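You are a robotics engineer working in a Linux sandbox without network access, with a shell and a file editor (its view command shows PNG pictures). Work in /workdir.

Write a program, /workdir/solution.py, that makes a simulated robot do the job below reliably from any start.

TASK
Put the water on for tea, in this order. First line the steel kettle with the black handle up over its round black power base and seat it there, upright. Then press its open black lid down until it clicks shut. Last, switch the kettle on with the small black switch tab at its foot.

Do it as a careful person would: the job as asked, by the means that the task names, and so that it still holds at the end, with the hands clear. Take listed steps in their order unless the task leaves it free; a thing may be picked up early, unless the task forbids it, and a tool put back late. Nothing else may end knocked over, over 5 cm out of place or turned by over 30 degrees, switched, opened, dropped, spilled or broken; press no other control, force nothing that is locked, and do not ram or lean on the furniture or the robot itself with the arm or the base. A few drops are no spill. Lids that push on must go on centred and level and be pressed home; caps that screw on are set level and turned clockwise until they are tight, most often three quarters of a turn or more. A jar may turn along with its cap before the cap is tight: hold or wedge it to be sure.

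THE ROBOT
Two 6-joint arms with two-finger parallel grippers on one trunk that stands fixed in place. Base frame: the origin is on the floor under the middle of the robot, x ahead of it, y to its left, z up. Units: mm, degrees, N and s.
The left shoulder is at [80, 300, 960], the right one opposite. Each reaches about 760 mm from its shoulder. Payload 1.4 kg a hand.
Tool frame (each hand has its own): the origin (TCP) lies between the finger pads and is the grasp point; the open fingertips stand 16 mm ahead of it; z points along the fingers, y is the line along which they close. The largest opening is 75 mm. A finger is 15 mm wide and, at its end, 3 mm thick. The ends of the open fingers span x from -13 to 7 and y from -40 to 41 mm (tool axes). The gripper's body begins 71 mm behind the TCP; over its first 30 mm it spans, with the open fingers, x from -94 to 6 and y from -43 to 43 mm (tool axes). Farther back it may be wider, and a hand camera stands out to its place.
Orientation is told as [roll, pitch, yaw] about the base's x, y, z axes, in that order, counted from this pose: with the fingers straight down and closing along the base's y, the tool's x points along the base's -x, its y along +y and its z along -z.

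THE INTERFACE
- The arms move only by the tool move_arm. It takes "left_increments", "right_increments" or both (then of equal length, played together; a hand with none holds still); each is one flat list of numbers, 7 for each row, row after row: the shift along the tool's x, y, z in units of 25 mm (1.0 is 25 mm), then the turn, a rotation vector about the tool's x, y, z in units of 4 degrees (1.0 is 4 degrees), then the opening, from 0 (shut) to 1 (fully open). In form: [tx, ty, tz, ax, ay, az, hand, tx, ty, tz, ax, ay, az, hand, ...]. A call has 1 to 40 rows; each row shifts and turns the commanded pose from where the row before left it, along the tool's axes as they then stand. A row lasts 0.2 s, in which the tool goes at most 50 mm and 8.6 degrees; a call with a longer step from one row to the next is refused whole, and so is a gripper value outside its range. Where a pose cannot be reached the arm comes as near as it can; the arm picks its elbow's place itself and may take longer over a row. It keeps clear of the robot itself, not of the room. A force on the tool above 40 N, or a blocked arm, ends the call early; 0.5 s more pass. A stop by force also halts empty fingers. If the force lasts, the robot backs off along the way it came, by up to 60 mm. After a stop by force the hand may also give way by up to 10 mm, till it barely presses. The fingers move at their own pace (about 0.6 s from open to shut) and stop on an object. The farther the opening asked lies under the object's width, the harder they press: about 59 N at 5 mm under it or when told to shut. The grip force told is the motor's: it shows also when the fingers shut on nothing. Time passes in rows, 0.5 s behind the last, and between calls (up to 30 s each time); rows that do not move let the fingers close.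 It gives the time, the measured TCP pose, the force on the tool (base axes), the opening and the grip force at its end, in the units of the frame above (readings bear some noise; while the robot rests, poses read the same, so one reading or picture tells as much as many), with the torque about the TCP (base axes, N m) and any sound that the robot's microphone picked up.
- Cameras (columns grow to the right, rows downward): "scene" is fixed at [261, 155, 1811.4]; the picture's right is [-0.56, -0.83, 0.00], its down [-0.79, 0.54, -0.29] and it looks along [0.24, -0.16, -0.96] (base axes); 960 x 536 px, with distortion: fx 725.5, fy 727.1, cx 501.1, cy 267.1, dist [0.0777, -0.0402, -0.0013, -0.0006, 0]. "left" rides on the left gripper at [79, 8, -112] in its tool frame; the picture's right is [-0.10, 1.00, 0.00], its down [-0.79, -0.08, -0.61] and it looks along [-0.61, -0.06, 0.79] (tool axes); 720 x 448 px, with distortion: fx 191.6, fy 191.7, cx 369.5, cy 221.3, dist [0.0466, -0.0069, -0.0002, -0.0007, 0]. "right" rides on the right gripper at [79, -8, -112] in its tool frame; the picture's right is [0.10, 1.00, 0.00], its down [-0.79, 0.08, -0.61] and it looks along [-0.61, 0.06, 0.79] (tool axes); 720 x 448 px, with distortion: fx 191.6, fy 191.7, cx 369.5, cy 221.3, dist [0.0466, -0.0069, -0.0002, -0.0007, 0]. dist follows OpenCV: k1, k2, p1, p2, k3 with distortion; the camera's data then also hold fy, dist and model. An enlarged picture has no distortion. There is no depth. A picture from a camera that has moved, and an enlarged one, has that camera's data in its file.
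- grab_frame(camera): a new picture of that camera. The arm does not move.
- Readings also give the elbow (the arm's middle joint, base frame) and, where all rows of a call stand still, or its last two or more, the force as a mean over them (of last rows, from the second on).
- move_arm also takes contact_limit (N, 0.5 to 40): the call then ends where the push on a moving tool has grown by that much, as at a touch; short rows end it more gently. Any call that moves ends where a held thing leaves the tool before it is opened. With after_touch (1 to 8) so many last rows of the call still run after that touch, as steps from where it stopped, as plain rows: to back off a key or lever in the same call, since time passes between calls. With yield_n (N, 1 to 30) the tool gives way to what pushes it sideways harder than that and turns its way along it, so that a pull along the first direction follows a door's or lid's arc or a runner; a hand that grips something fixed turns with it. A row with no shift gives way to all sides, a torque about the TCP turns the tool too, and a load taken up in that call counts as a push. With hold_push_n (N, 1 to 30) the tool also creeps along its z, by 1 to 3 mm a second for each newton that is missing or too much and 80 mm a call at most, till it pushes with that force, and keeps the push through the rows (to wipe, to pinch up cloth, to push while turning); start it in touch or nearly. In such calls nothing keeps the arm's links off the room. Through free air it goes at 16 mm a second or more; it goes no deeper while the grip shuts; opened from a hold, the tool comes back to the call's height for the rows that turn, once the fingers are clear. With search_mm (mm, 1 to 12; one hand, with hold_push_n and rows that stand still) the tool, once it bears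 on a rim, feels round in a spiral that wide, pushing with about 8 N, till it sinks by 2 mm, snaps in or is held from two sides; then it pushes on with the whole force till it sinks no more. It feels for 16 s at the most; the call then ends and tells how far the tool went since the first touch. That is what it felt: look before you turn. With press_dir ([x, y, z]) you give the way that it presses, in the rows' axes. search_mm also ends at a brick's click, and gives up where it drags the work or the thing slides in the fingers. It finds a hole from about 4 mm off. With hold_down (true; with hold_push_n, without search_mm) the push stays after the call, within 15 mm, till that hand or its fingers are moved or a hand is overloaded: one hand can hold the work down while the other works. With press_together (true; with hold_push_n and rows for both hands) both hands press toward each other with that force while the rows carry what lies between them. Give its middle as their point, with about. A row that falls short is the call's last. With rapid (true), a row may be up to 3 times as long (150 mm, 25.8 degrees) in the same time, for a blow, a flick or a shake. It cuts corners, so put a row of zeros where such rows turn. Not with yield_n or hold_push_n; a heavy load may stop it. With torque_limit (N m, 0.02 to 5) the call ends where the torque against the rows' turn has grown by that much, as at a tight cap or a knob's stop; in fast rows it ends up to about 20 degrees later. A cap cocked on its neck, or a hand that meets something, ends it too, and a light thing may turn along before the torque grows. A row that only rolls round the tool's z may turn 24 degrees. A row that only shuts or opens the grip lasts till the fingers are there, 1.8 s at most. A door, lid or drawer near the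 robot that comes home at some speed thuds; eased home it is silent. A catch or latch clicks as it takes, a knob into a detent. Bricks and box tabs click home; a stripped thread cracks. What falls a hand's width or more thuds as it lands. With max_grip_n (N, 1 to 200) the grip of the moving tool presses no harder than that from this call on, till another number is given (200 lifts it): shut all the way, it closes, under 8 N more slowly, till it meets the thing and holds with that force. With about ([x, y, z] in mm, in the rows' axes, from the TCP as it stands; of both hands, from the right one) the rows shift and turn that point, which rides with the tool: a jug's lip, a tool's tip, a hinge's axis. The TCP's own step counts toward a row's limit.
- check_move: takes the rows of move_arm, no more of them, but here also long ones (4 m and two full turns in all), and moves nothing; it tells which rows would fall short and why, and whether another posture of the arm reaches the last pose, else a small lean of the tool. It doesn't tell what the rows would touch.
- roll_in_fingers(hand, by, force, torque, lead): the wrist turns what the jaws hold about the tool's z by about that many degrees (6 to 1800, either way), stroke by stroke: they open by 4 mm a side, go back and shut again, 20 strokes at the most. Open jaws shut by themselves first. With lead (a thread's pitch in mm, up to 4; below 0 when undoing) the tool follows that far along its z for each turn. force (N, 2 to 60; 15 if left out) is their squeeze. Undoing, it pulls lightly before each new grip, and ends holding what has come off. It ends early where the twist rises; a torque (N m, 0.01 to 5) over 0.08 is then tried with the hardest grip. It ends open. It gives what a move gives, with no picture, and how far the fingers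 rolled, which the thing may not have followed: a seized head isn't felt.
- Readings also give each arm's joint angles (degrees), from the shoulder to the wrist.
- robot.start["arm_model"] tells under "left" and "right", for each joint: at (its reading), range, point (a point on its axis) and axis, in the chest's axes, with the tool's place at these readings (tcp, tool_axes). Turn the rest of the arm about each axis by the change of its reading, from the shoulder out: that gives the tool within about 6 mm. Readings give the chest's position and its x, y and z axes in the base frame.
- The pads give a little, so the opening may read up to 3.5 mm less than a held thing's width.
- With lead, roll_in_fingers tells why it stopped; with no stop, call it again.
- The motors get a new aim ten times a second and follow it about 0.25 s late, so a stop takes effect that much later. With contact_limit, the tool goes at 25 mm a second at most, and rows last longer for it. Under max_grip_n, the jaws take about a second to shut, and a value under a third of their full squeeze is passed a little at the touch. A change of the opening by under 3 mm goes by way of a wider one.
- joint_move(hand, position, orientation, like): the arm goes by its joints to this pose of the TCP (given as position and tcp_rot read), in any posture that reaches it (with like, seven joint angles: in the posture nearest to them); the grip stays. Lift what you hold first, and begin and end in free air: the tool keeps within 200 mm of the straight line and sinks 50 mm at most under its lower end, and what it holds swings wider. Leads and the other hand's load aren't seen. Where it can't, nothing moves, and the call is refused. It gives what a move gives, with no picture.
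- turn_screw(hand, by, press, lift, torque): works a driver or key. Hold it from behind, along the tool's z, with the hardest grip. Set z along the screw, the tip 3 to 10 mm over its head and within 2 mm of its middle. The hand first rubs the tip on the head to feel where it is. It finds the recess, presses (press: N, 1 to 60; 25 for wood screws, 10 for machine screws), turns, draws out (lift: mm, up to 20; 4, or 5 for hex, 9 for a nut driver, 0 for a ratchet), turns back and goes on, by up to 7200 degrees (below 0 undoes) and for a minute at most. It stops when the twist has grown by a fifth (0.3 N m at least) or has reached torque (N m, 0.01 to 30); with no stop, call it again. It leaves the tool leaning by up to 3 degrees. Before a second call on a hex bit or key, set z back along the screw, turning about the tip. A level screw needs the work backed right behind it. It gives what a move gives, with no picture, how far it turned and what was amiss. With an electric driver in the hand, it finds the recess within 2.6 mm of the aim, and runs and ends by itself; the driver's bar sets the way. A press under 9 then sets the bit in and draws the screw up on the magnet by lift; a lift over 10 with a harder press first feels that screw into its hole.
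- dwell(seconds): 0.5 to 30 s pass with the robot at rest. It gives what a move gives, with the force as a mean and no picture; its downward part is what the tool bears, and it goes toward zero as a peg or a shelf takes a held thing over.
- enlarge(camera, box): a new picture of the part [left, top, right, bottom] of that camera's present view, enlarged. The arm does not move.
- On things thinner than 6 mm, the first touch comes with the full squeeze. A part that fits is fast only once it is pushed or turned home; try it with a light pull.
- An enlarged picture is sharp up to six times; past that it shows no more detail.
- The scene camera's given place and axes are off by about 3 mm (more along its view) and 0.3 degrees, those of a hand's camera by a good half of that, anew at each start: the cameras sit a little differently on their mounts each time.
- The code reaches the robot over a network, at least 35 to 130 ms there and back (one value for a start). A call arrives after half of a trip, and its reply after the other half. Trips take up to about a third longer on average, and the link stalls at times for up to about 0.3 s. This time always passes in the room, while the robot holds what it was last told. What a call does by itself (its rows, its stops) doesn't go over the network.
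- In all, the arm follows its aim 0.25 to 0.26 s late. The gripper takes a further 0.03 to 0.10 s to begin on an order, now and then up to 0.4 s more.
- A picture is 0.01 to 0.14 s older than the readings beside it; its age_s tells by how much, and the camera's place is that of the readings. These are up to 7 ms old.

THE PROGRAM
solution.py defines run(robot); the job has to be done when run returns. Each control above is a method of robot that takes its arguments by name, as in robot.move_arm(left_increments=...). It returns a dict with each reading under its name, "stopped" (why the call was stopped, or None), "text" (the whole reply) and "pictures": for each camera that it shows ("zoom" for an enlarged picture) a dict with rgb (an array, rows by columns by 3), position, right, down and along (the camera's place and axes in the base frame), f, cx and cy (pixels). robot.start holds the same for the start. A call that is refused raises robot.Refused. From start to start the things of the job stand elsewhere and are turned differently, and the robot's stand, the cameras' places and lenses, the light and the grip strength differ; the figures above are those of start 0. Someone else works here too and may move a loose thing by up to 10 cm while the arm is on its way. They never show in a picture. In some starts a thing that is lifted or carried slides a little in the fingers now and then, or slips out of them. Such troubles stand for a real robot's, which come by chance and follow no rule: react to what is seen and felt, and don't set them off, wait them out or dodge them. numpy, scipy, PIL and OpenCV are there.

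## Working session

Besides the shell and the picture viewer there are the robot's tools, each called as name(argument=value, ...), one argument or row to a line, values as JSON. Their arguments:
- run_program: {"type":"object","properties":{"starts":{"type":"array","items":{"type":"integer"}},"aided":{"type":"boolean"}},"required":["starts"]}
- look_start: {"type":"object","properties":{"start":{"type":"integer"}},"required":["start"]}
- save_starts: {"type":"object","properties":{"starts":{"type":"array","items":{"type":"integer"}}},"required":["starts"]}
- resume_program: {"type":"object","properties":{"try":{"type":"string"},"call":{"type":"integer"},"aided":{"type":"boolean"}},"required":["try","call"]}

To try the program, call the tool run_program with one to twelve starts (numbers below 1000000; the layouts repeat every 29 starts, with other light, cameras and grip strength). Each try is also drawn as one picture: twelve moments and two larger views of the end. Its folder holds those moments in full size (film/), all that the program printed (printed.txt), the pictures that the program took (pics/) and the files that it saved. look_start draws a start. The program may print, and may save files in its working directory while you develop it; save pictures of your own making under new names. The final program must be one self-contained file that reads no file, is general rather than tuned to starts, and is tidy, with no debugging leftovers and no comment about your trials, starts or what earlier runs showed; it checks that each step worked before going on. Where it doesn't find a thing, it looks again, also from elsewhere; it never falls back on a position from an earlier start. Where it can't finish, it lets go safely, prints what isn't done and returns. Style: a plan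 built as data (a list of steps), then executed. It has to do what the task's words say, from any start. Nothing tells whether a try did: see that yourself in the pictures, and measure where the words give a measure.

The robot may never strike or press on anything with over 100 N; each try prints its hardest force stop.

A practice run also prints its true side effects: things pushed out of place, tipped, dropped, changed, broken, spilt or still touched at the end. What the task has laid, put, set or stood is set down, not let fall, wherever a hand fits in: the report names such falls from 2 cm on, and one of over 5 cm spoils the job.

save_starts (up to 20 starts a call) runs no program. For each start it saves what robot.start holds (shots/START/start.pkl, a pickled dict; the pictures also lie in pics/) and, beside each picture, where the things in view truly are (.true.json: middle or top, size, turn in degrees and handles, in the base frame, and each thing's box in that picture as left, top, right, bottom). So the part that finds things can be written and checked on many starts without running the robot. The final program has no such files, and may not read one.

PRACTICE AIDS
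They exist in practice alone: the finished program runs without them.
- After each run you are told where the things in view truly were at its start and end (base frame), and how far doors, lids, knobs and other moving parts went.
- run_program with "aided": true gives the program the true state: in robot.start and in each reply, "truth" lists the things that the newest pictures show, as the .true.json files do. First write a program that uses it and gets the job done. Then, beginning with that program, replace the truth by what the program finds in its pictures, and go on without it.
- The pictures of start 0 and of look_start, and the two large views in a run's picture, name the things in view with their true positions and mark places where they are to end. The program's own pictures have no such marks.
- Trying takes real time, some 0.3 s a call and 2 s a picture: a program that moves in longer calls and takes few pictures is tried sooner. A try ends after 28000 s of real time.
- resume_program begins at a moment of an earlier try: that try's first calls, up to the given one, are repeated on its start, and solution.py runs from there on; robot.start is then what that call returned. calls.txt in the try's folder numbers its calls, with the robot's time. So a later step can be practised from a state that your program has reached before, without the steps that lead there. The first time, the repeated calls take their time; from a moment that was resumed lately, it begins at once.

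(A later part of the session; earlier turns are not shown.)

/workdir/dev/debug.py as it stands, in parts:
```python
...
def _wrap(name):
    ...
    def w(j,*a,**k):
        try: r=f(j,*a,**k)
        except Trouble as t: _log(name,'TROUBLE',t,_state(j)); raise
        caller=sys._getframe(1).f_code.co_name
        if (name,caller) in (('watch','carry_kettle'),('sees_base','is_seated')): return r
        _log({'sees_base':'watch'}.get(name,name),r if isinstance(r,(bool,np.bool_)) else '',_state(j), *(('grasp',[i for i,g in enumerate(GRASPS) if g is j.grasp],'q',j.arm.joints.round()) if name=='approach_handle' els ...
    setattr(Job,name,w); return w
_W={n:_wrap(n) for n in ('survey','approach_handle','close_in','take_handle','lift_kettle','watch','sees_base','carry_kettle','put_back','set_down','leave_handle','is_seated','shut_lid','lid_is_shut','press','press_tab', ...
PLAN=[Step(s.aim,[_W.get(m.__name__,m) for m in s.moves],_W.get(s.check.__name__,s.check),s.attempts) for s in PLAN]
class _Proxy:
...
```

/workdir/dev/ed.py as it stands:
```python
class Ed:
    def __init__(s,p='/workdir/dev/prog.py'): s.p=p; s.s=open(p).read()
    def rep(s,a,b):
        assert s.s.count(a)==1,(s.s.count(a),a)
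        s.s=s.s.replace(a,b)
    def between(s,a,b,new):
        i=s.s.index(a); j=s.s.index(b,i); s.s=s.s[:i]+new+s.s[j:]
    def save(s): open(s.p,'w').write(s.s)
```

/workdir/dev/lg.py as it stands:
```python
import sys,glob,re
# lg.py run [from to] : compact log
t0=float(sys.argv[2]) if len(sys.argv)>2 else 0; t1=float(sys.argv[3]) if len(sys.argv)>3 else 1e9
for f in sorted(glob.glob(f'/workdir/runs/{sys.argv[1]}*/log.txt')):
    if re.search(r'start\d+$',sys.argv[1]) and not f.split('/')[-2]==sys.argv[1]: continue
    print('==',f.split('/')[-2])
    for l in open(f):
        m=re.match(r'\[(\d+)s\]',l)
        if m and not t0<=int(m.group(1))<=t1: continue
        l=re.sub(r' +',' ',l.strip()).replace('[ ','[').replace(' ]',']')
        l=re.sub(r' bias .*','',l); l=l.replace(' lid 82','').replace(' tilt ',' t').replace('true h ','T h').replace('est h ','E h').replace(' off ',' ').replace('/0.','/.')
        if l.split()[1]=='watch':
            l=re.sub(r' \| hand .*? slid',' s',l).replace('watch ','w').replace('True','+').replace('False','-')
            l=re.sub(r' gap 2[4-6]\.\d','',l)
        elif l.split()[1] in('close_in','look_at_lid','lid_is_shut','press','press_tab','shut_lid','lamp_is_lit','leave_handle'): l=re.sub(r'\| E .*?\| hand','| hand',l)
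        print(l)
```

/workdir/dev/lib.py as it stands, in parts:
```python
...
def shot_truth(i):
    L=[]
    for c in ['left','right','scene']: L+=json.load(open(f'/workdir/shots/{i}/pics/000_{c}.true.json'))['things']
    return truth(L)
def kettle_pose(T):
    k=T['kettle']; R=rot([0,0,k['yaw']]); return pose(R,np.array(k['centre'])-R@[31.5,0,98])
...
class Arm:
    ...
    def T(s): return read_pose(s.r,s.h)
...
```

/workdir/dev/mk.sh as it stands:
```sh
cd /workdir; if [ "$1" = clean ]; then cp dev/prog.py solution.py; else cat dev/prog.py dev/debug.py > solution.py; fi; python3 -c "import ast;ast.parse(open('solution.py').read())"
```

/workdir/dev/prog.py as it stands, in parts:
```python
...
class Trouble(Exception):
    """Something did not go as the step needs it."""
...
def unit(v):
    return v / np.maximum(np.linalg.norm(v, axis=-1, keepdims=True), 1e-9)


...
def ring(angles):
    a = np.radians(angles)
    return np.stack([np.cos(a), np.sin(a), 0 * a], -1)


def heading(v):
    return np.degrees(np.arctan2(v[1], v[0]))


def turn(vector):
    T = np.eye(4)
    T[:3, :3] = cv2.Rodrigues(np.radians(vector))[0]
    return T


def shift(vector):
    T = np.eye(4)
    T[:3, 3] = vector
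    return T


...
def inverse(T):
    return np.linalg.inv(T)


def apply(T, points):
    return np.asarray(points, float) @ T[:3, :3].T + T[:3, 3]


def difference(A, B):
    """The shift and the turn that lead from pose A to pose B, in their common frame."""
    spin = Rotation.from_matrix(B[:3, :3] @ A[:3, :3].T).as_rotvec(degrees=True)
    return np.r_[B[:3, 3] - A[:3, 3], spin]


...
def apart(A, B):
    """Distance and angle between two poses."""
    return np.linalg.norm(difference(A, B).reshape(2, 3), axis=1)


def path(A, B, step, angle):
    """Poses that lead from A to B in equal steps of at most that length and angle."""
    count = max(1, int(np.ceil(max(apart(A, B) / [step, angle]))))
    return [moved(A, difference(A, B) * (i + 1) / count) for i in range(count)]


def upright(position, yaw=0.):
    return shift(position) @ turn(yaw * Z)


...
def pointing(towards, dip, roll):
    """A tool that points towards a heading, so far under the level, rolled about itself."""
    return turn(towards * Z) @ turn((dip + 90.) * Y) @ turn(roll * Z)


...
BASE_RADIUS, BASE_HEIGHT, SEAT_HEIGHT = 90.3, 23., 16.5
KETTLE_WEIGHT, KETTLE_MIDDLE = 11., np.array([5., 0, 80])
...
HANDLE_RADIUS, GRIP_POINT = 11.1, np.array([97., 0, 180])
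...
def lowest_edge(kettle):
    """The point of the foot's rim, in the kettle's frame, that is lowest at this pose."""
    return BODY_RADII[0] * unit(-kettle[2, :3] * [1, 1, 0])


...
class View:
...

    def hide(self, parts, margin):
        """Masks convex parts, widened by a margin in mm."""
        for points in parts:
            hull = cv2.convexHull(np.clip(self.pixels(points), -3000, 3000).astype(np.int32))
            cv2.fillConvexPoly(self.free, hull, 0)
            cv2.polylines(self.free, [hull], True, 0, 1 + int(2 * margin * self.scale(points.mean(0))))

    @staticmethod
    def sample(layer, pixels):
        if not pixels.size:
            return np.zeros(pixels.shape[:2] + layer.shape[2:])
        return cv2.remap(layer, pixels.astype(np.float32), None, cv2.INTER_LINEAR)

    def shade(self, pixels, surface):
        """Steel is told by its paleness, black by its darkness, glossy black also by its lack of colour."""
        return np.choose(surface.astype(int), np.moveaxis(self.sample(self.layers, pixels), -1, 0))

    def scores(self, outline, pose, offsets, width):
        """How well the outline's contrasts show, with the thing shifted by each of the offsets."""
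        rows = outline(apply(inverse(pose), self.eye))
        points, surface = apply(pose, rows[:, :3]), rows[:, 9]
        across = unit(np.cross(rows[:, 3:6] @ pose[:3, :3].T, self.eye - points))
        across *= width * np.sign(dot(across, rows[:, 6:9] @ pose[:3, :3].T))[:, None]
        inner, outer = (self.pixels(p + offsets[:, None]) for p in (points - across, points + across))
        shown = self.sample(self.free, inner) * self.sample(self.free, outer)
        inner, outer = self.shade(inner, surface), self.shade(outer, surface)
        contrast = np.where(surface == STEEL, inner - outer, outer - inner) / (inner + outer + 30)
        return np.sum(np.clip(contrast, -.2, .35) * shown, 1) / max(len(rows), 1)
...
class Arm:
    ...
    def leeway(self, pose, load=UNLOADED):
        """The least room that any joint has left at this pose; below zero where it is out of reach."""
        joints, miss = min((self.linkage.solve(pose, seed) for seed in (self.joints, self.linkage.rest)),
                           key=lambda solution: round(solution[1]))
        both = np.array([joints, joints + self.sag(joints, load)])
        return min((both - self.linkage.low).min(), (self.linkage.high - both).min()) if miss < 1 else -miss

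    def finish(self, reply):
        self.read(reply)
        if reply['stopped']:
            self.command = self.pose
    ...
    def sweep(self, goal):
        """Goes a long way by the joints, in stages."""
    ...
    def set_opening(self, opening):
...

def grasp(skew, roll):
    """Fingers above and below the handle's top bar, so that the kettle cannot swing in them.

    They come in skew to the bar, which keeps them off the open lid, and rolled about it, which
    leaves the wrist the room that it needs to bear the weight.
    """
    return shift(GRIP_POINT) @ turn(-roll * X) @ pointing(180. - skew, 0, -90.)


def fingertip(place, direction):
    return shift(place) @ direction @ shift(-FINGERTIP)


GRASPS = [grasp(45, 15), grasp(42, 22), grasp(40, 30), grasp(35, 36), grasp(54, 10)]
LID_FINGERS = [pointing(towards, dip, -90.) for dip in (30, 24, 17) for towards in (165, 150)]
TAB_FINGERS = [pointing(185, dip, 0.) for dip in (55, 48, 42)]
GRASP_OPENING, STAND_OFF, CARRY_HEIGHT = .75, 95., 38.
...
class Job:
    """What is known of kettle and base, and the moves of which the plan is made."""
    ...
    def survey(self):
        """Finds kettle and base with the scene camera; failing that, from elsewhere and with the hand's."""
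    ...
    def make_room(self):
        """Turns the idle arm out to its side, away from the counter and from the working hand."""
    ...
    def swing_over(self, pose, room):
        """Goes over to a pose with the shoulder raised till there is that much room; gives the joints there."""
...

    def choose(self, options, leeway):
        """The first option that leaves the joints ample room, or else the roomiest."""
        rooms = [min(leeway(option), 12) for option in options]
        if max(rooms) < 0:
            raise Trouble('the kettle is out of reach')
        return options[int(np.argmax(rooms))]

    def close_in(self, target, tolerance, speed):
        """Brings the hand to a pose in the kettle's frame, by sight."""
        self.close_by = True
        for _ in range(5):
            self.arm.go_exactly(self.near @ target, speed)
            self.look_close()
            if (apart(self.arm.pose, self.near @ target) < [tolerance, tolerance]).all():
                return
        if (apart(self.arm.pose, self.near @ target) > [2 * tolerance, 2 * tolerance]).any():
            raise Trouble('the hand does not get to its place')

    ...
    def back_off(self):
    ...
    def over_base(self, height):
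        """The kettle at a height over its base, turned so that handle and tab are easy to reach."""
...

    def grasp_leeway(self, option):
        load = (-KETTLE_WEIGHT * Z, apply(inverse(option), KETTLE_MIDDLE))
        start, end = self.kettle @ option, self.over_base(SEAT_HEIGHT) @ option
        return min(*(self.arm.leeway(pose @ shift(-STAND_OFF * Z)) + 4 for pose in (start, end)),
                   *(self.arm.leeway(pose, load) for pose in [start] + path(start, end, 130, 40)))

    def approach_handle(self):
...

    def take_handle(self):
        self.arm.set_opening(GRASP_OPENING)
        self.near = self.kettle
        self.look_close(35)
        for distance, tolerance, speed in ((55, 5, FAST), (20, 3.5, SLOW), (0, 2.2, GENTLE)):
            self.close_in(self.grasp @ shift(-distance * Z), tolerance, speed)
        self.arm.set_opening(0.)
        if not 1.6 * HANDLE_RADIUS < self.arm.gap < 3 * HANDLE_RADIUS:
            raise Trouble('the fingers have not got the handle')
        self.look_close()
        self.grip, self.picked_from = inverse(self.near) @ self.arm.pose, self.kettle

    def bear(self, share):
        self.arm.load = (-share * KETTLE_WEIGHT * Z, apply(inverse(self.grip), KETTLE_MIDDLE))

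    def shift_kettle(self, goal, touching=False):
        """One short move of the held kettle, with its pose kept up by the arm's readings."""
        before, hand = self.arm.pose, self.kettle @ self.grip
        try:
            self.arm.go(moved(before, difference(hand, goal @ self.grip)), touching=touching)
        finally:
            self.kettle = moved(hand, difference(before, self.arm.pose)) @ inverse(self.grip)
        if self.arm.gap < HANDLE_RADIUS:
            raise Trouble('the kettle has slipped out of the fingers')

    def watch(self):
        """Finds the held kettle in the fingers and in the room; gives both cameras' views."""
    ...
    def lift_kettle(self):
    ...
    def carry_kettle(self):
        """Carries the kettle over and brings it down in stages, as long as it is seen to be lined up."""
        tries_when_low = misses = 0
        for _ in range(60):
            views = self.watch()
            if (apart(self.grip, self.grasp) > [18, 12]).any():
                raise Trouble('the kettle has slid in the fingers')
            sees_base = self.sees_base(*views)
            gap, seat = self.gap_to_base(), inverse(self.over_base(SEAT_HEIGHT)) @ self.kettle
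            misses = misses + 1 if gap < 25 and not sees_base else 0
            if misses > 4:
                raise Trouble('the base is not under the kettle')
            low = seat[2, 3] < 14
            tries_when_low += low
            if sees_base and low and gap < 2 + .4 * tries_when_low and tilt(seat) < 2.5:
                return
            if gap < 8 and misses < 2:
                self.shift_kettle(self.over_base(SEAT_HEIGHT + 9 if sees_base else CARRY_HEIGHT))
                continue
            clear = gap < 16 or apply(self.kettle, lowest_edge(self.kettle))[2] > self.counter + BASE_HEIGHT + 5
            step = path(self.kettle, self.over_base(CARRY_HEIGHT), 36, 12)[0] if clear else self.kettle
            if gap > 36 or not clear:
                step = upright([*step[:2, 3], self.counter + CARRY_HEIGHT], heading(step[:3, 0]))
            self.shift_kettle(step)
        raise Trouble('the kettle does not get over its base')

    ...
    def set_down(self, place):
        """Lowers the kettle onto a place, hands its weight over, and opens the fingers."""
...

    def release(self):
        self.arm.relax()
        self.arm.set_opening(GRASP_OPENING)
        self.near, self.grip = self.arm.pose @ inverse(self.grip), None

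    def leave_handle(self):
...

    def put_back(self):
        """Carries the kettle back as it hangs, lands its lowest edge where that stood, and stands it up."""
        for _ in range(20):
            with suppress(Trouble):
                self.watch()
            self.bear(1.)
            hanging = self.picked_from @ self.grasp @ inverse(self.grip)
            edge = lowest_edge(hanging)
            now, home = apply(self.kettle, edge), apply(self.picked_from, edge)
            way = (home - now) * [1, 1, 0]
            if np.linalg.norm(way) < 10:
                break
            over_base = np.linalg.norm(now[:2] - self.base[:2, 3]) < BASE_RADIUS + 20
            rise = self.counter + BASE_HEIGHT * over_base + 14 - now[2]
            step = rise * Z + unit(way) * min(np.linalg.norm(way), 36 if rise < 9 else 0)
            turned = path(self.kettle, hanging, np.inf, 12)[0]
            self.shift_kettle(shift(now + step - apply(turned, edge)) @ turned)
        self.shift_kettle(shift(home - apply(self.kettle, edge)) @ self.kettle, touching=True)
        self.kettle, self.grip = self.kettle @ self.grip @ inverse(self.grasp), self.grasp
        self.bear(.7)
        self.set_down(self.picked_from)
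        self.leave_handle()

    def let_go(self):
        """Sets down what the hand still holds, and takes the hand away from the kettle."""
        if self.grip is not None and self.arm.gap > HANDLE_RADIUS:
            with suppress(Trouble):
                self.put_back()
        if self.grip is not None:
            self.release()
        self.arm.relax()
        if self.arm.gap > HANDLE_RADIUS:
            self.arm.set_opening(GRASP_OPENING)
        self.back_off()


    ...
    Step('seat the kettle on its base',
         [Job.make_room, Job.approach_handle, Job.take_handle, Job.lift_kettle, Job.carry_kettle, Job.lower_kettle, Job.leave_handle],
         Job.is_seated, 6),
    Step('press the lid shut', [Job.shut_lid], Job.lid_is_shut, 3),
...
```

run_program(
  starts=[17],
  aided=true,
)

```text
start 17: the program ran to its end; ended at 285 s after 302 calls; force stops 0; side effects: none; picture: runs/031_start17/film.png
truly, at the start (base frame, mm): kettle middle [546.0, -67.0, 858.0], turned -135.0 degrees; kettle base top [690.0, 211.0, 777.0], turned 40.0 degrees; kettle lid middle [531.0, -83.0, 1016.0], turned to 81.8 degrees (shut 0.0, open 82.0); kettle switch middle [461.0, -16.0, 782.0], turned to 0.0 degrees (shut 0.0, open 14.0); gym card middle [664.0, -197.0, 761.0], turned -130.0 degrees; kettle base middle [690.0, 211.0, 771.0], turned 130.0 degrees; library card middle [717.0, -250.0, 761.0], turned -135.0 degrees; old drive middle [799.0, -318.0, 765.0], turned -50.0 degrees; card shredder power button middle [822.0, -182.0, 930.0], slid to -0.0 (shut 0.0, open 2.0)
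truly, at the end (base frame, mm): kettle middle [552.0, -65.0, 858.0], turned -133.0 degrees; kettle base top [690.0, 211.0, 777.0], turned 40.0 degrees; kettle lid middle [538.0, -82.0, 1016.0], turned to 81.9 degrees (shut 0.0, open 82.0); kettle switch middle [465.0, -17.0, 782.0], turned to 0.0 degrees (shut 0.0, open 14.0); gym card middle [664.0, -197.0, 761.0], turned -130.0 degrees; library card middle [717.0, -250.0, 761.0], turned -135.0 degrees; card shredder power button middle [822.0, -182.0, 930.0], slid to -0.0 (shut 0.0, open 2.0); card shredder middle [834.0, -85.0, 860.0], turned -45.0 degrees; kettle base middle [690.0, 211.0, 771.0], turned 130.0 degrees
truly, parts that move: kettle lid turns from 0 (shut) to 82 (open) degrees: 81.8 at the start, 81.7 to 82 on the way, 81.9 at the end; kettle switch turns from 0 (shut) to 14 (open) degrees: 0 at the start, 0 to 0 on the way, 0 at the end; card shredder power button slides from 0 (shut) to 2 (open) mm: -0 at the start, -0 to -0 on the way, -0 at the end; drive dock erase button slides from 0 (shut) to 2 (open) mm: -0 at the start, -0 to -0 on the way, -0 at the end
```

```bash
cd /workdir; sed 's/  */ /g; s/\[ /[/g' runs/031_start17/margin.txt; python3 dev/lg.py 031_start17 0 300 | grep -v "close_in\|survey\|approach" | cut -c1-200 | head -70
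```

```text
45 15 97 0 stopped in row 3 (left hand): the arm was blocked; the commanded pose is now the measured one
54 10 97 0 stopped in row 3 (left hand): the arm was blocked; the commanded pose is now the measured one
45 15 97 7 stopped in row 3 (left hand): the arm was blocked; the commanded pose is now the measured one
54 10 90 0 stopped in row 3 (left hand): the arm was blocked; the commanded pose is now the measured one
45 15 103 4 stopped in row 3 (left hand): the arm was blocked; the commanded pose is now the measured one
60 0 90 0 stopped in row 3 (left hand): the arm was blocked; the commanded pose is now the measured one
== 031_start17
[40s] take_handle K97/.95 | T h0 t0.1 [-121.8 -257.] | E h-3 t0.3/.0 [-120.8 -255.4] | hand [93.5 -2.8 175.] slid [-1.3 1.2 -0.9] gap 25.5 F 57.8
[43s] lift_kettle | T h5 t2.4 [-128.4 -249.8] | E h7 t1.8/.0 [-124.4 -245.7] | hand [90.6 -6.2 184.9] slid [-1.3 1.2 -0.9] gap 25.5 F 57.5
[43s] wK101/.96 K104/1.00 | T h5 t2.2 [-128.2 -250.3] | E h5 t2.1/.0 [-129.9 -248.9] s [-1.6 1.8 -0.9] F 57.5
[46s] reply ['stopped in row 3 (left hand): the arm was blocked; the commanded pose is now the measured one']
[46s] wK89/.95 K104/.98 | T h1 t0.8 [-131.4 -252.5] | E h2 t1.0/.0 [-134. -250.9] s [-3.3 1.2 -3.2] F 58.0
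[48s] wK90/.95 K101/1.00 | T h4 t1.5 [-136.8 -244.6] | E h5 t1.7/.0 [-138.6 -243.6] s [-3.3 1.3 -3.2] F 57.9
[50s] wK90/.95 K98/1.00 | T h21 t3.5 [-135.6 -245.8] | E h22 t3.6/.0 [-138.3 -244.3] s [-3.1 1.3 -3.2] F 58.0
[52s] wK91/.97 K105/1.00 | T h26 t3.9 [-111.3 -255.1] | E h27 t3.9/.0 [-113.9 -254.3] s [-3.1 1.3 -3.1] F 58.2
[62s] set_down | T h0 t0.2 [-112.3 -256.1] | E h-4 t1.8/.0 [-119.7 -249.6] | hand [97. -0. 180.]
[64s] leave_handle K88/.96 | T h0 t0.2 [-112.3 -256.1] | hand [165.7 -66.6 195.4]
[64s] put_back | T h0 t0.2 [-112.3 -256.1] | E h-4 t1.8/.0 [-119.7 -249.6] | hand [165.7 -66.6 195.4]
[67s] let_go | T h0 t0.2 [-112.3 -256.1] | E h-4 t1.8/.0 [-119.7 -249.6] | hand [166. -67.3 194.1]
[85s] take_handle K80/.95 | T h0 t0.2 [-112.3 -257.1] | E h-3 t0.3/.0 [-111.9 -255.7] | hand [94.8 -1.8 175.3] slid [-2.2 1.7 -0.3] gap 25.7 F 58.3
[88s] lift_kettle | T h8 t1.4 [-123.1 -254.3] | E h12 t1.4/.0 [-120.6 -248.7] | hand [98.1 -12.8 189.] slid [-2.2 1.7 -0.3] gap 25.4 F 58.2
[88s] wK79/.94 K104/.98 | T h8 t1.5 [-122.9 -254.1] | E h8 t1.4/.0 [-124.9 -252.9] s [-2.5 3.3 1.3] F 58.2
[91s] reply ['stopped in row 3 (left hand): the arm was blocked; the commanded pose is now the measured one']
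[91s] wK79/.93 K101/.98 | T h0 t0.2 [-128.3 -255.6] | E h1 t0.2/.0 [-130.7 -254.6] s [-5.3 2.1 -2.4] F 58.4
[94s] wK78/.92 K102/1.00 | T h7 t3.4 [-131.2 -247.3] | E h8 t3.6/.0 [-133.4 -246.1] s [-5.2 2.1 -2.4] F 58.3
[96s] wK79/.94 K93/.99 | T h25 t5.7 [-129.5 -247.7] | E h26 t5.6/.0 [-132.5 -246.3] s [-5.2 2.2 -2.3] F 57.4
[98s] wK77/.94 K94/1.00 | T h25 t5.8 [-113.2 -253.6] | E h25 t6.0/.0 [-115.2 -252.8] s [-5.1 2.2 -2.4] F 57.6
[108s] set_down | T h0 t0.2 [-114.3 -255.2] | E h-5 t2.3/.0 [-120.1 -247.2] | hand [97. -0. 180.]
[110s] leave_handle K83/.93 | T h0 t0.2 [-114.3 -255.2] | hand [152.3 -77.1 190.1]
[110s] put_back | T h0 t0.2 [-114.3 -255.2] | E h-5 t2.3/.0 [-120.1 -247.2] | hand [152.3 -77.1 190.1]
[113s] let_go | T h0 t0.2 [-114.3 -255.2] | E h-5 t2.3/.0 [-120.1 -247.2] | hand [152.1 -77.4 188.7]
[128s] take_handle K93/.95 | T h0 t0.1 [-114.9 -256.3] | E h-3 t0.1/.0 [-114.3 -254.7] | hand [89.3 1.9 173.3] slid [-1.6 0.7 -1.2] gap 24.7 F 58.1
[131s] lift_kettle | T h7 t1.6 [-122.6 -249.1] | E h9 t1.0/.0 [-121.3 -249.6] | hand [92.2 -6.6 184.1] slid [-1.6 0.7 -1.2] gap 25.0 F 57.9
[131s] wK94/.95 K103/.99 | T h8 t1.8 [-122.6 -249.] | E h8 t1.7/.0 [-124. -247.6] s [-1.6 0.8 -1.2] F 57.9
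[134s] reply ['stopped in row 3 (left hand): the arm was blocked; the commanded pose is now the measured one']
[134s] wK93/.94 K106/1.00 | T h2 t1.0 [-126.2 -249.9] | E h2 t1.1/.0 [-128.6 -248.2] s [-3. 0.4 -2.8] F 58.2
[136s] wK94/.94 K103/1.00 | T h3 t1.6 [-130.1 -243.5] | E h3 t1.7/.0 [-132.2 -242.] s [-2.9 0.2 -2.7] F 57.8
[138s] wK91/.94 K100/1.00 | T h23 t3.4 [-128.8 -248.2] | E h23 t3.4/.0 [-131. -246.4] s [-2.9 0.3 -2.7] F 58.0
[139s] wK96/.95 K101/1.00 | T h22 t3.2 [-114.6 -252.4] | E h23 t3.2/.0 [-116.6 -251.4] s [-2.9 0.3 -2.7] F 58.0
[148s] set_down | T h0 t0.2 [-115.2 -251.6] | E h-7 t1.6/.0 [-122. -248.4] | hand [92.1 4.8 178.7]
[151s] leave_handle K91/.94 | T h0 t0.2 [-115.2 -251.6] | hand [158.5 -59.4 194.9]
[151s] put_back | T h0 t0.2 [-115.2 -251.6] | E h-7 t1.6/.0 [-122. -248.4] | hand [158.5 -59.4 194.9]
[154s] let_go | T h0 t0.2 [-115.2 -251.6] | E h-7 t1.6/.0 [-122. -248.4] | hand [157.6 -59.1 194.5]
[172s] take_handle K77/.93 | T h0 t0.2 [-115.2 -251.6] | E h-4 t0.3/.0 [-114.5 -251.1] | hand [91.6 -1.2 174.9] slid [-0.9 0.1 -0.2] gap 25.0 F 58.1
[175s] lift_kettle | T h10 t1.7 [-121.5 -248.1] | E h12 t0.9/.0 [-119.7 -250.5] | hand [96. -8.3 189.5] slid [-0.9 0.1 -0.2] gap 25.0 F 57.6
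[175s] wK77/.95 K104/.98 | T h10 t1.7 [-121.5 -248.1] | E h11 t1.7/.0 [-123.3 -246.6] s [-0.8 0. -0.2] F 57.6
[178s] reply ['stopped in row 3 (left hand): the arm was blocked; the commanded pose is now the measured one']
[178s] wK78/.94 K104/1.00 | T h1 t1.0 [-127.3 -246.9] | E h2 t0.8/.0 [-129.1 -246.1] s [-3.1 -0.6 -2.7] F 58.5
[180s] wK77/.93 K109/1.00 | T h4 t2.1 [-129.4 -240.4] | E h4 t2.1/.0 [-131.6 -239.2] s [-3. -0.5 -2.7] F 57.9
[182s] wK79/.94 K111/1.00 | T h21 t3.2 [-129.3 -242.5] | E h22 t3.3/.0 [-131.5 -241.2] s [-2.9 -0.5 -2.6] F 57.5
[183s] wK78/.94 K105/1.00 | T h25 t3.8 [-114.2 -254.3] | E h26 t3.9/.0 [-116.4 -252.6] s [-3. -0.6 -2.7] F 58.2
[192s] set_down | T h0 t0.2 [-114.3 -253.6] | E h-8 t0.9/.0 [-123.5 -253.3] | hand [90. 0. 180.]
[194s] leave_handle K86/.96 | T h0 t0.2 [-114.3 -253.6] | hand [145.5 -73.9 193.2]
[194s] put_back | T h0 t0.2 [-114.3 -253.6] | E h-8 t0.9/.0 [-123.5 -253.3] | hand [145.5 -73.9 193.2]
[197s] let_go | T h0 t0.2 [-114.3 -253.6] | E h-8 t0.9/.0 [-123.5 -253.3] | hand [144.7 -73.8 192.5]
[212s] take_handle K97/.96 | T h0 t0.2 [-115.6 -255.7] | E h-2 t0.2/.0 [-114.9 -252.7] | hand [93.7 -1.6 174.6] slid [-2.2 1.5 -2.1] gap 25.6 F 57.1
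[215s] lift_kettle | T h5 t2.5 [-125.5 -248.6] | E h8 t1.5/.0 [-122.5 -246.6] | hand [95.8 -9.6 184.1] slid [-2.2 1.5 -2.1] gap 25.5 F 56.2
[215s] wK95/.94 K108/1.00 | T h5 t2.3 [-125.5 -249.2] | E h6 t2.3/.0 [-127.5 -247.9] s [-2. 2.2 -2.1] F 56.2
[218s] reply ['stopped in row 3 (left hand): the arm was blocked; the commanded pose is now the measured one']
[218s] wK87/.94 K107/1.00 | T h2 t1.4 [-128.7 -250.7] | E h3 t1.3/.0 [-130.8 -249.9] s [-3.3 1.8 -3.7] F 56.5
[220s] wK86/.95 K104/1.00 | T h9 t2.5 [-132.7 -246.7] | E h10 t2.7/.0 [-134.8 -245.5] s [-3.8 1.9 -3.5] F 56.6
[221s] wK88/.95 K98/1.00 | T h24 t4.3 [-111.6 -256.4] | E h24 t4.6/.0 [-113.9 -255.5] s [-3.3 1.8 -3.6] F 56.1
[231s] set_down | T h0 t0.1 [-112.9 -256.3] | E h-4 t2.2/.0 [-117.5 -244.9] | hand [100.2 2.7 179.3]
[234s] leave_handle K89/.97 | T h0 t0.1 [-112.9 -256.3] | hand [169.9 -62.9 194.7]
[234s] put_back | T h0 t0.1 [-112.9 -256.3] | E h-4 t2.2/.0 [-117.5 -244.9] | hand [169.9 -62.9 194.7]
[236s] let_go | T h0 t0.1 [-112.9 -256.3] | E h-4 t2.2/.0 [-117.5 -244.9] | hand [169.9 -62.8 194.4]
[260s] take_handle K82/.94 | T h1 t0.6 [-112.4 -257.2] | E h-3 t0.4/.0 [-112.3 -255.6] | hand [88.9 0.3 174.4] slid [-0.4 -1.7 0.5] gap 24.1 F 58.2
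[263s] lift_kettle | T h15 t2.5 [-120.6 -249.4] | E h16 t1.1/.0 [-120.1 -250.9] | hand [92.9 -11.6 192.2] slid [-0.4 -1.7 0.5] gap 24.0 F 57.8
[263s] wK78/.93 K119/.99 | T h15 t2.7 [-120.4 -249.] | E h16 t2.5/.0 [-122.5 -247.8] s [-0.5 -2.1 0.5] F 57.8
[266s] reply ['stopped in row 3 (left hand): the arm was blocked; the commanded pose is now the measured one']
[266s] wK86/.93 K115/.99 | T h3 t2.0 [-128.5 -246.5] | E h4 t2.1/.0 [-130.2 -244.6] s [-2.4 -2.8 -2.2] F 57.9
[268s] wK84/.92 K116/.96 | T h4 t3.5 [-132.7 -236.9] | E h5 t3.9/.0 [-134.1 -234.8] s [-2.5 -2.8 -2.2] gap 23.8 F 58.2
[270s] wK86/.97 K117/.98 | T h18 t3.4 [-135.7 -239.3] | E h18 t3.6/.0 [-137.5 -237.9] s [-2.5 -2.7 -2.3] gap 23.8 F 58.0
[271s] wK85/.96 K115/.97 | T h26 t4.3 [-116.1 -254.7] | E h26 t4.6/.0 [-118.1 -253.] s [-2.2 -2.8 -2.2] gap 23.8 F 58.3
[280s] set_down | T h-0 t0.1 [-116.6 -253.3] | E h-11 t0.6/.0 [-124.6 -255.4] | hand [90. 0. 180.]
[282s] leave_handle K87/.97 | T h-0 t0.1 [-116.6 -253.3] | hand [139.9 -80.5 180.1]
```

```bash
cd /workdir; cat > dev/exp1.py <<'EOF'

def run(robot):
    robot=_Proxy(robot); j=Job(robot); j.make_room(); out=open('margin.txt','w')
    def grip(F):
        with suppress(Stopped): j.arm.finish(robot.move_arm(left_increments=[0.]*7,max_grip_n=F))
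    for skew,roll,x,depth in VARIANTS:
        g=shift([x,0,180])@turn(-roll*X)@pointing(180.-skew,0,-90.)@shift(depth*Z); GRASPS[:]=[g]
        try:
            j.choose=lambda options,leeway: options[0]
            j.approach_handle(); j.take_handle(); home=j.picked_from=HOME.setdefault(0,j.picked_from); j.lift_kettle(); j.watch()
            s=f'{skew,roll,x,depth} hand {j.grip[:3,3]} gap {j.arm.gap} F {_S["r"]["left_gripper_force"]}:'
            first=j.grip
            for i,F in enumerate((200,44,37,31,26,21,17)):
                if i: grip(F); j.watch()
                j.shift_kettle(shift(22*Z+(i%2)*30*unit(X+Y))@home); j.watch()
                d=difference(first,j.grip); s+=f'\n   {_S["r"]["left_gripper_force"]:.0f}N h{j.kettle[2,3]-j.counter:.0f} {d[3:]} {j.arm.gap}'
                if np.linalg.norm(d[3:])>7: break
            print(s,file=out,flush=True)
            grip(200)
        except Trouble as t: print(skew,roll,x,depth,t,file=out,flush=True); grip(200)
        j.let_go()
HOME={}
VARIANTS=[(45,15,97,0),(54,10,97,0),(45,15,97,7),(54,10,90,0),(45,15,103,4),(60,0,90,0)]
EOF
cat dev/prog.py dev/debug.py dev/exp1.py > solution.py
```

```text
(no output)
```

run_program(
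  starts=[17],
  aided=true,
)

```text
start 17: the program ran to its end; ended at 367 s after 418 calls; force stops 0; side effects: none; picture: runs/032_start17/film.png
truly, at the start (base frame, mm): kettle middle [546.0, -67.0, 858.0], turned -135.0 degrees; kettle base top [690.0, 211.0, 777.0], turned 40.0 degrees; kettle lid middle [531.0, -83.0, 1016.0], turned to 81.8 degrees (shut 0.0, open 82.0); kettle switch middle [461.0, -16.0, 782.0], turned to 0.0 degrees (shut 0.0, open 14.0); gym card middle [664.0, -197.0, 761.0], turned -130.0 degrees; kettle base middle [690.0, 211.0, 771.0], turned 130.0 degrees; library card middle [717.0, -250.0, 761.0], turned -135.0 degrees; old drive middle [799.0, -318.0, 765.0], turned -50.0 degrees; card shredder power button middle [822.0, -182.0, 930.0], slid to -0.0 (shut 0.0, open 2.0)
truly, at the end (base frame, mm): kettle middle [560.0, -60.0, 858.0], turned -124.0 degrees; kettle base top [690.0, 211.0, 777.0], turned 40.0 degrees; kettle lid middle [576.0, -37.0, 959.0], turned to -0.0 degrees (shut 0.0, open 82.0); kettle switch middle [467.0, -26.0, 782.0], turned to 0.0 degrees (shut 0.0, open 14.0); gym card middle [664.0, -197.0, 761.0], turned -130.0 degrees; library card middle [717.0, -250.0, 761.0], turned -135.0 degrees; card shredder power button middle [822.0, -182.0, 930.0], slid to -0.0 (shut 0.0, open 2.0); card shredder middle [834.0, -85.0, 860.0], turned -45.0 degrees; kettle base middle [690.0, 211.0, 771.0], turned 130.0 degrees
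truly, parts that move: kettle lid turns from 0 (shut) to 82 (open) degrees: 81.8 at the start, -0 to 82 on the way, -0 at the end; kettle switch turns from 0 (shut) to 14 (open) degrees: 0 at the start, 0 to 0 on the way, 0 at the end; card shredder power button slides from 0 (shut) to 2 (open) mm: -0 at the start, -0 to -0 on the way, -0 at the end; drive dock erase button slides from 0 (shut) to 2 (open) mm: -0 at the start, -0 to -0 on the way, -0 at the end
```

```bash
cd /workdir; sed 's/  */ /g; s/\[ /[/g' runs/032_start17/margin.txt; grep -c blocked runs/032_start17/log.txt
```

```text
(45, 15, 97, 0) hand [94.9 -3.9 173.3] gap 25.4 F 58.1:
 58N h13 [0.2 -0.1 0.1] 25.4
 58N h12 [-2.3 -1. -2.6] 25.3
 36N h6 [-2.9 0. 0. ] 25.4
 30N h11 [-2. 2.1 5.7] 25.6
 28N h10 [-9.1 2.7 9.5] 25.5
(54, 10, 97, 0) hand [94.2 -2.8 174.1] gap 25.7 F 58.1:
 58N h15 [0.1 -0.2 0.1] 25.7
 58N h10 [-2.2 -1.5 -3.4] 25.6
 36N h7 [-1.8 -0.6 -1. ] 26.2
 31N h9 [-1.4 1.6 3.9] 26.4
 27N h11 [-6.9 2. 7.6] 26.1
(45, 15, 97, 7) hand [91.3 1.8 172.5] gap 25.0 F 57.5:
 58N h14 [0.2 -0.2 0.3] 25.0
 58N h14 [-2.3 -1. -2.3] 25.2
 35N h11 [-4.6 -1.3 -3. ] 25.3
 35N h13 [-5.7 -1.7 -3.3] 24.9
 28N h11 [-6.5 2.2 7.4] 25.2
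(54, 10, 90, 0) hand [89.2 0.8 174.5] gap 24.9 F 57.4:
 58N h14 [0.1 -0.1 -0.1] 24.9
 58N h7 [-2.5 -1.1 -2.8] 24.5
 36N h13 [-4.3 -1.9 -4.5] 24.4
 35N h8 [-5.3 -2.2 -5.3] 24.6
(45, 15, 103, 4) hand [95.4 -4. 174.6] gap 25.8 F 57.8:
 58N h14 [0.3 -0.1 0.1] 25.8
 58N h10 [-2.8 -1.3 -3.1] 25.7
 36N h8 [-2.4 0.7 1.7] 26.2
 30N h11 [-2.2 3.3 7.5] 26.0
(60, 0, 90, 0) hand [91.5 -0. 175.1] gap 24.7 F 58.2:
 58N h17 [-0.1 0.1 0.1] 24.7
 58N h6 [-3.3 -0.8 -4.3] 24.4
 35N h15 [-5.6 -1.5 -7.2] 24.5
25
```

```bash
cd /workdir; python3 dev/lg.py 032_start17 0 400 | grep -v "close_in\|survey\|approach\|blocked" | cut -c1-170 | awk '/lid -0/ && !f {f=NR} {a[NR]=$0} END{for(i=f-8;i<f+8;i++) print a[i]}'; python3 dev/lg.py 032_start17 0 400 | grep "set_down\|take_handle\|TROUBLE\|LID" | cut -c1-150
```

```text
[339s] wK88/.94 K113/1.00 | T h5 t1.4 [-95.9 -225.1] | E h6 t1.4/.0 [-97.6 -224.4] s [-3.6 -1.6 -4.2] F 58.0
[342s] wK92/.96 K115/1.00 | T h0 t0.3 [-100. -227.8] | E h0 t0.2/.0 [-101.5 -227.] s [-5.9 -2.4 -7.1] F 35.6
[344s] wK94/.97 K116/.97 | T h14 t0.7 [-123.6 -260.9] | E h15 t0.5/.0 [-125.4 -259.8] s [-6. -2.3 -7.1] F 34.8
[346s] wK94/.97 K107/.99 | T h1 t0.8 [-132.5 -256.6] | E h2 t0.6/.0 [-134.3 -255.7] s [-8.7 -3.5 -10.5] gap 23.8 F 54.0
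[348s] wK94/.96 K110/.95 | T h3 t2.4 [-135.9 -243.7] | E h4 t2.9/.0 [-136.9 -242.5] s [-8.8 -3.6 -10.5] gap 23.7 F 55.6
[350s] wK94/.95 K92/.95 | T h26 t9.2 [-134.3 -240.1] | E h27 t9.3/.0 [-136.5 -238.7] s [-8.8 -3.5 -10.4] gap 23.7 F 55.5
[352s] wK92/.94 K93/.93 | T h36 t10.1 [-114.1 -248.] | E h37 t10.4/.0 [-116.2 -246.9] s [-8.7 -3.3 -10.4] gap 23.7 F 55.2
[362s] reply ['heard: click']
[362s] set_down | T h-0 t0.1 [-111.8 -245.4] lid -0 | E h-7 t0.4/.0 [-122.1 -253.7] | hand [90. 0. 180.]
[364s] leave_handle K86/.96 LID=0 | T h-0 t0.1 [-111.8 -245.4] lid -0 | hand [137.4 -80.8 177.2]
[364s] put_back | T h-0 t0.1 [-111.8 -245.4] lid -0 | E h-7 t0.4/.0 [-122.1 -253.7] | hand [137.4 -80.8 177.2]
[367s] let_go | T h-0 t0.1 [-111.8 -245.4] lid -0 | E h-7 t0.4/.0 [-122.1 -253.7] | hand [136.2 -81. 174.5]




[36s] take_handle K98/.94 | T h0 t0.1 [-121.8 -256.5] | E h-3 t0.3/.0 [-120.8 -255.4] | hand [93.6 -2.6 174.9] slid [-1.9 1.5 -0.4] gap 25.5 F 57.7
[73s] set_down | T h-0 t0.1 [-109. -271.9] | E h-5 t1.7/.0 [-118.5 -264.8] | hand [97. 0. 180.]
[93s] take_handle K77/.93 | T h0 t0.2 [-109. -271.7] | E h-3 t0.2/.0 [-108.7 -270.8] | hand [94.9 -1.5 175.] slid [-1.7 1.6 -0.5] gap 25.8 F 57.9
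[131s] set_down | T h0 t0.1 [-114.7 -272.5] | E h-5 t0.6/.0 [-121.7 -261.] | hand [97. 0. 180.]
[155s] take_handle K93/.93 | T h0 t0.3 [-114.4 -273.3] | E h-3 t0.2/.0 [-114.4 -271.8] | hand [89.6 1.8 172.9] slid [-2. 0.6 -0.6] gap 25.1 F 58.0
[191s] set_down | T h0 t0.3 [-114.8 -277.8] | E h-7 t1.5/.0 [-122.3 -257.1] | hand [92.1 4.8 178.7]
[210s] take_handle K76/.95 | T h0 t0.2 [-114.9 -278.5] | E h-3 t0.1/.0 [-115.1 -277.] | hand [89.7 0.6 174.2] slid [-0.9 -0.3 0.1] gap 24.9 F 57.9
[245s] set_down | T h0 t0.2 [-116.6 -251.5] | E h-10 t0.7/.0 [-124.4 -257.2] | hand [90. 0. 180.]
[270s] take_handle K92/.95 | T h0 t0.2 [-117.3 -254.9] | E h-2 t0.3/.0 [-116.5 -251.1] | hand [95.1 -3.9 175.1] slid [-1. 0.9 -2.5] gap 26.0 F 58.4
[305s] set_down | T h0 t0.1 [-116.8 -257.] | E h-6 t2.2/.0 [-123.3 -242.4] | hand [100.2 2.7 179.3]
[330s] take_handle K84/.95 | T h0 t0.3 [-116.6 -256.9] | E h-4 t0.3/.0 [-116.1 -256.2] | hand [90.8 -0.2 174.4] slid [-0.7 -0.6 0.1] gap 24.7 F 57.5
[362s] set_down | T h-0 t0.1 [-111.8 -245.4] lid -0 | E h-7 t0.4/.0 [-122.1 -253.7] | hand [90. 0. 180.]
[364s] leave_handle K86/.96 LID=0 | T h-0 t0.1 [-111.8 -245.4] lid -0 | hand [137.4 -80.8 177.2]
```

```bash
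cd /workdir/dev; cat > t12.py <<'EOF'
import sys,time; sys.path.insert(0,'/workdir/dev')
import lib,pickle
from prog import *
from multiprocessing import Pool
np.set_printoptions(precision=0,suppress=True,linewidth=200)
class R: Refused=RuntimeError
def g2(skew,roll):
    s=np.sign(skew); return shift(GRIP_POINT) @ turn(-s*roll * X) @ pointing(180. - skew, 0, -90.*s)
FIRM=[g2(45,15),g2(54,10),g2(42,22)]; MIR=[g2(-45,15),g2(-54,10),g2(-42,22)]
r=R(); r.start=pickle.load(open(f'/workdir/shots/0/start.pkl','rb')); j=Job(r)
def lee(g,A,B):
    load=(-KETTLE_WEIGHT * Z, apply(inverse(g), KETTLE_MIDDLE)); s,e=A@g,B@g
    return min(*(j.arm.leeway(p@shift(-STAND_OFF*Z))+4 for p in (s,e)),*(j.arm.leeway(p,load) for p in [s]+path(s,e,130,40)))
def one(n):
    rng=np.random.default_rng(n); T=lib.shot_truth(n%20); K=lib.kettle_pose(T); b=np.array(T['kettle base']['centre']); b[2]=760; j.base=upright(b)
    while True:
        d=ring(rng.uniform(0,360))*rng.uniform(50,100)*(n>=80); K2=upright(K[:3,3]+d,rng.uniform(130,230))
        if np.linalg.norm(K2[:3,3]-b)>180: break
    end=j.over_base(16.5); direct=[lee(g,K2,end) for g in FIRM]; best=(-99,)
    if max(direct[:2])<8:
        for a in (-50,-35,-20,20,35,50):
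            P=K2@turn(a*Z); on=max(lee(g,P,end) for g in FIRM[:2])
            if on>0: best=max(best,*[(min(on,lee(g,K2,P)),a,i) for i,g in enumerate(FIRM+MIR)])
    return n,K2[:2,3],heading(K2[:3,0])%360,np.array(direct),best
with Pool(2) as p: Rr=p.map(one,range(240))
for name,S in (('as laid',Rr[:80]),('moved',Rr[80:])):
    print(name,len(S),'direct',sum(max(x[3][:2])>=8 for x in S),'staged',sum(max(x[3][:2])<8 and x[4][0]>=8 for x in S))
    for x in S:
        if max(x[3][:2])<8 and (name=='as laid' or x[4][0]<8): print('  ',x[1],round(x[2]),x[3],np.array(x[4]))
EOF
time OMP_NUM_THREADS=1 OPENBLAS_NUM_THREADS=1 python3 t12.py
```

```text
as laid 80 direct 74 staged 6
   [544. -21.] 134 [  4. -77.  10.] [15. 20.  5.]
   [577.  93.] 143 [ -13. -116.    5.] [19. 20.  5.]
   [577.  93.] 132 [-177. -210. -117.] [13. 35.  5.]
   [533.  64.] 182 [ 8.  6. 17.] [ 17. -20.   2.]
   [544. -21.] 135 [   6. -110.   12.] [14. 20.  5.]
   [577.  93.] 150 [  8. -83.  14.] [14. 20.  2.]
moved 160 direct 142 staged 18
real	1m54.643s
user	3m32.676s
sys	0m0.223s
```

```bash
cd /workdir/dev; sed -i 's/FIRM=\[g2(45,15),g2(54,10),g2(42,22)\]; MIR=\[g2(-45,15),g2(-54,10),g2(-42,22)\]/FIRM=[g2(45,15),g2(54,10)]; MIR=[g2(-45,15),g2(-54,10)]/; s/>=8/>=4/g; s/<8/<4/g; s/(-50,-35,-20,20,35,50)/(-45,-30,-15,15,30,45)/; s/range(240)/range(400)/' t12.py; time OMP_NUM_THREADS=1 OPENBLAS_NUM_THREADS=1 python3 t12.py
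```

```text
as laid 80 direct 75 staged 4
   [544. -21.] 134 [  4. -77.] [15. 15.  2.]
   [577.  93.] 143 [ -13. -116.] [17. 15.  2.]
   [547.  51.] 132 [-150. -205.] [11. 15.  3.]
   [475.  12.] 182 [ 3. -1.] [ 3. 30.  0.]
   [521.  25.] 135 [  -1. -169.] [15. 15.  2.]
moved 320 direct 301 staged 12
   [475.  36.] 178 [4. 1.] [ 4. 45.  0.]
   [460.  24.] 185 [ 1. -4.] [ 1. 30.  0.]
   [471.  91.] 195 [-36. -37.] [-36.  30.   0.]
   [469.  43.] 186 [-4. -4.] [-4. 45.  1.]
   [519. 141.] 208 [ 3. -5.] [ 3. 30.  0.]
   [435. -30.] 172 [3. 0.] [ 3. 45.  0.]
   [436. -38.] 180 [ 3. -2.] [ 3. 30.  0.]
real	1m44.314s
user	3m17.474s
sys	0m0.195s
```

```bash
cd /workdir; python3 - <<'EOF'
import sys; sys.path.insert(0,'dev')
from ed import Ed
e=Ed()
e.between("def grasp(skew, roll):","def fingertip(",'''def handle_grasp(skew, roll, side=1):
    """Fingers above and below the handle's top bar, so that the kettle cannot swing in them.

    They come in skew to the bar, from one side or the other, which keeps them off the open lid.
    A roll about the bar leaves the wrist room to bear the weight, but makes the hold less firm.
    """
    return shift(GRIP_POINT) @ turn(-side * roll * X) @ pointing(180. - side * skew, 0, -side * 90.)


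''')
e.between("GRASPS = [grasp(45","LID_FINGERS =",'''CARRYING_GRASPS = [handle_grasp(45, 15), handle_grasp(54, 10)]
TURNING_GRASPS = CARRYING_GRASPS + [handle_grasp(45, 15, -1), handle_grasp(54, 10, -1), handle_grasp(42, 22)]
TURNS = (0, 25, -25, 40, -40, 55, -55)
''')
e.between("    def choose(self, options, leeway):","    def close_in(",'''    @staticmethod
    def choose(options, leeway, ample=12):
        """The first option that leaves the joints ample room, or else the roomiest."""
        rooms = []
        for option in options:
            rooms.append(leeway(option))
            if rooms[-1] >= ample:
                return option
        if max(rooms) < 0:
            raise Trouble('the kettle is out of reach')
        return options[int(np.argmax(rooms))]

''')
e.between("    def grasp_leeway(self, option):","    def take_handle(self):",'''    def grasp_leeway(self, grasp, start, end):
        """The room that the joints have while they take the kettle from one pose to another."""
        load, start, end = self.weight(grasp), start @ grasp, end @ grasp
        return min(*(self.arm.leeway(pose @ shift(-STAND_OFF * Z)) + 4 for pose in (start, end)),
                   *(self.arm.leeway(pose, load) for pose in [start] + path(start, end, 130, 40)))

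    def make_handy(self):
        """Where no firm grasp reaches all the way to the base, first turns the kettle on the spot."""
        seat = self.over_base(SEAT_HEIGHT)
        angle = self.choose(TURNS, lambda option: max(
            self.grasp_leeway(grasp, self.kettle @ turn(option * Z), seat) for grasp in CARRYING_GRASPS), 5)
        if angle:
            self.approach(TURNING_GRASPS, self.kettle @ turn(angle * Z))
            self.take_handle()
            self.lift_kettle()
            self.put_down(self.picked_from @ turn(angle * Z))
            self.survey()

    def approach(self, grasps, goal):
        """Picks a grasp that reaches the goal, and comes down behind the handle if that has stayed put."""
        planned_for = self.kettle
        self.grasp = self.choose(grasps, lambda option: self.grasp_leeway(option, planned_for, goal))
        joints = self.swing_over(self.kettle @ self.grasp @ shift(-STAND_OFF * Z), 100)
        self.survey()
        if (apart(planned_for, self.kettle) > [12, 6]).any():
            raise Trouble('the kettle has been moved')
        self.arm.sweep(joints)

    def approach_handle(self):
        self.approach(CARRYING_GRASPS, self.over_base(SEAT_HEIGHT))

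''')
e.between("    def bear(self, share):","    def shift_kettle(",'''    @staticmethod
    def weight(grip, share=1.):
        return -share * KETTLE_WEIGHT * Z, apply(inverse(grip), KETTLE_MIDDLE)

    def bear(self, share):
        self.arm.load = self.weight(self.grip, share)

''')
e.between("    def put_back(self):","    def let_go(self):","")
e.rep("""    def release(self):""",'''    def put_down(self, place):
        """Takes the kettle to a place on the counter and leaves it standing there.

        One that has swung far in the fingers goes as it hangs, lands on its lowest edge, and is
        stood up about that edge.
        """
        for _ in range(20):
            with suppress(Trouble):
                self.watch()
            self.bear(1.)
            firm = self.arm.gap < 2.7 * HANDLE_RADIUS and self.arm.leeway(place @ self.grip, self.arm.load) > 0
            standing_grip = self.grip if firm else self.grasp
            hanging = place @ standing_grip @ inverse(self.grip)
            edge = lowest_edge(hanging)
            now, landing = apply(self.kettle, edge), apply(place, edge)
            if np.linalg.norm(landing[:2] - now[:2]) < 10 and apart(self.kettle, hanging)[1] < 5:
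                break
            lowest = apply(self.kettle, lowest_edge(self.kettle))[2]
            near_base = np.linalg.norm(now[:2] - self.base[:2, 3]) < BASE_RADIUS + (90 if firm else 20)
            clear = self.counter + BASE_HEIGHT * near_base + 14
            step = path(shift(now - self.kettle[:3, 3]) @ self.kettle,
                        shift([*landing[:2], clear] - hanging[:3, 3]) @ hanging, 36, 12)[0] @ shift(-edge)
            self.shift_kettle(step if lowest > clear - 10 else shift((clear - lowest) * Z) @ self.kettle)
        if not firm:
            self.shift_kettle(shift(landing - now) @ self.kettle, touching=True)
            self.kettle, self.grip = self.kettle @ self.grip @ inverse(standing_grip), standing_grip
            self.bear(.7)
        self.set_down(place)
        self.leave_handle()

    def release(self):''')
e.rep("self.put_back()","self.put_down(self.picked_from)")
e.rep("""            self.arm.set_opening(GRASP_OPENING)
        self.back_off()
""","""            self.arm.set_opening(GRASP_OPENING)
        self.back_off()

    def recover(self):
        self.let_go()
        self.survey()
        self.near = self.kettle
""")
e.rep("""            with suppress(Trouble):
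                job.let_go()""","""            with suppress(Trouble):
                job.recover()""")
e.rep("""         [Job.make_room, Job.approach_handle, Job.take_handle, Job.lift_kettle, Job.carry_kettle, Job.lower_kettle, Job.leave_handle],
         Job.is_seated, 6),""","""         [Job.make_room, Job.survey, Job.make_handy, Job.approach_handle, Job.take_handle, Job.lift_kettle,
          Job.carry_kettle, Job.lower_kettle, Job.leave_handle],
         Job.is_seated, 8),""")
e.rep("if (apart(self.grip, self.grasp) > [18, 12]).any():","if (apart(self.grip, self.grasp) > [18, 13]).any():")
e.save()
d=Ed('dev/debug.py')
d.rep("enumerate(GRASPS)","enumerate(TURNING_GRASPS)"); d.rep("name=='approach_handle'","name=='approach'"); d.rep("'survey','approach_handle'","'survey','approach'"); d.rep("'put_back'","'put_down'"); d.save()
EOF
sh dev/mk.sh
```

```text
(no output)
```

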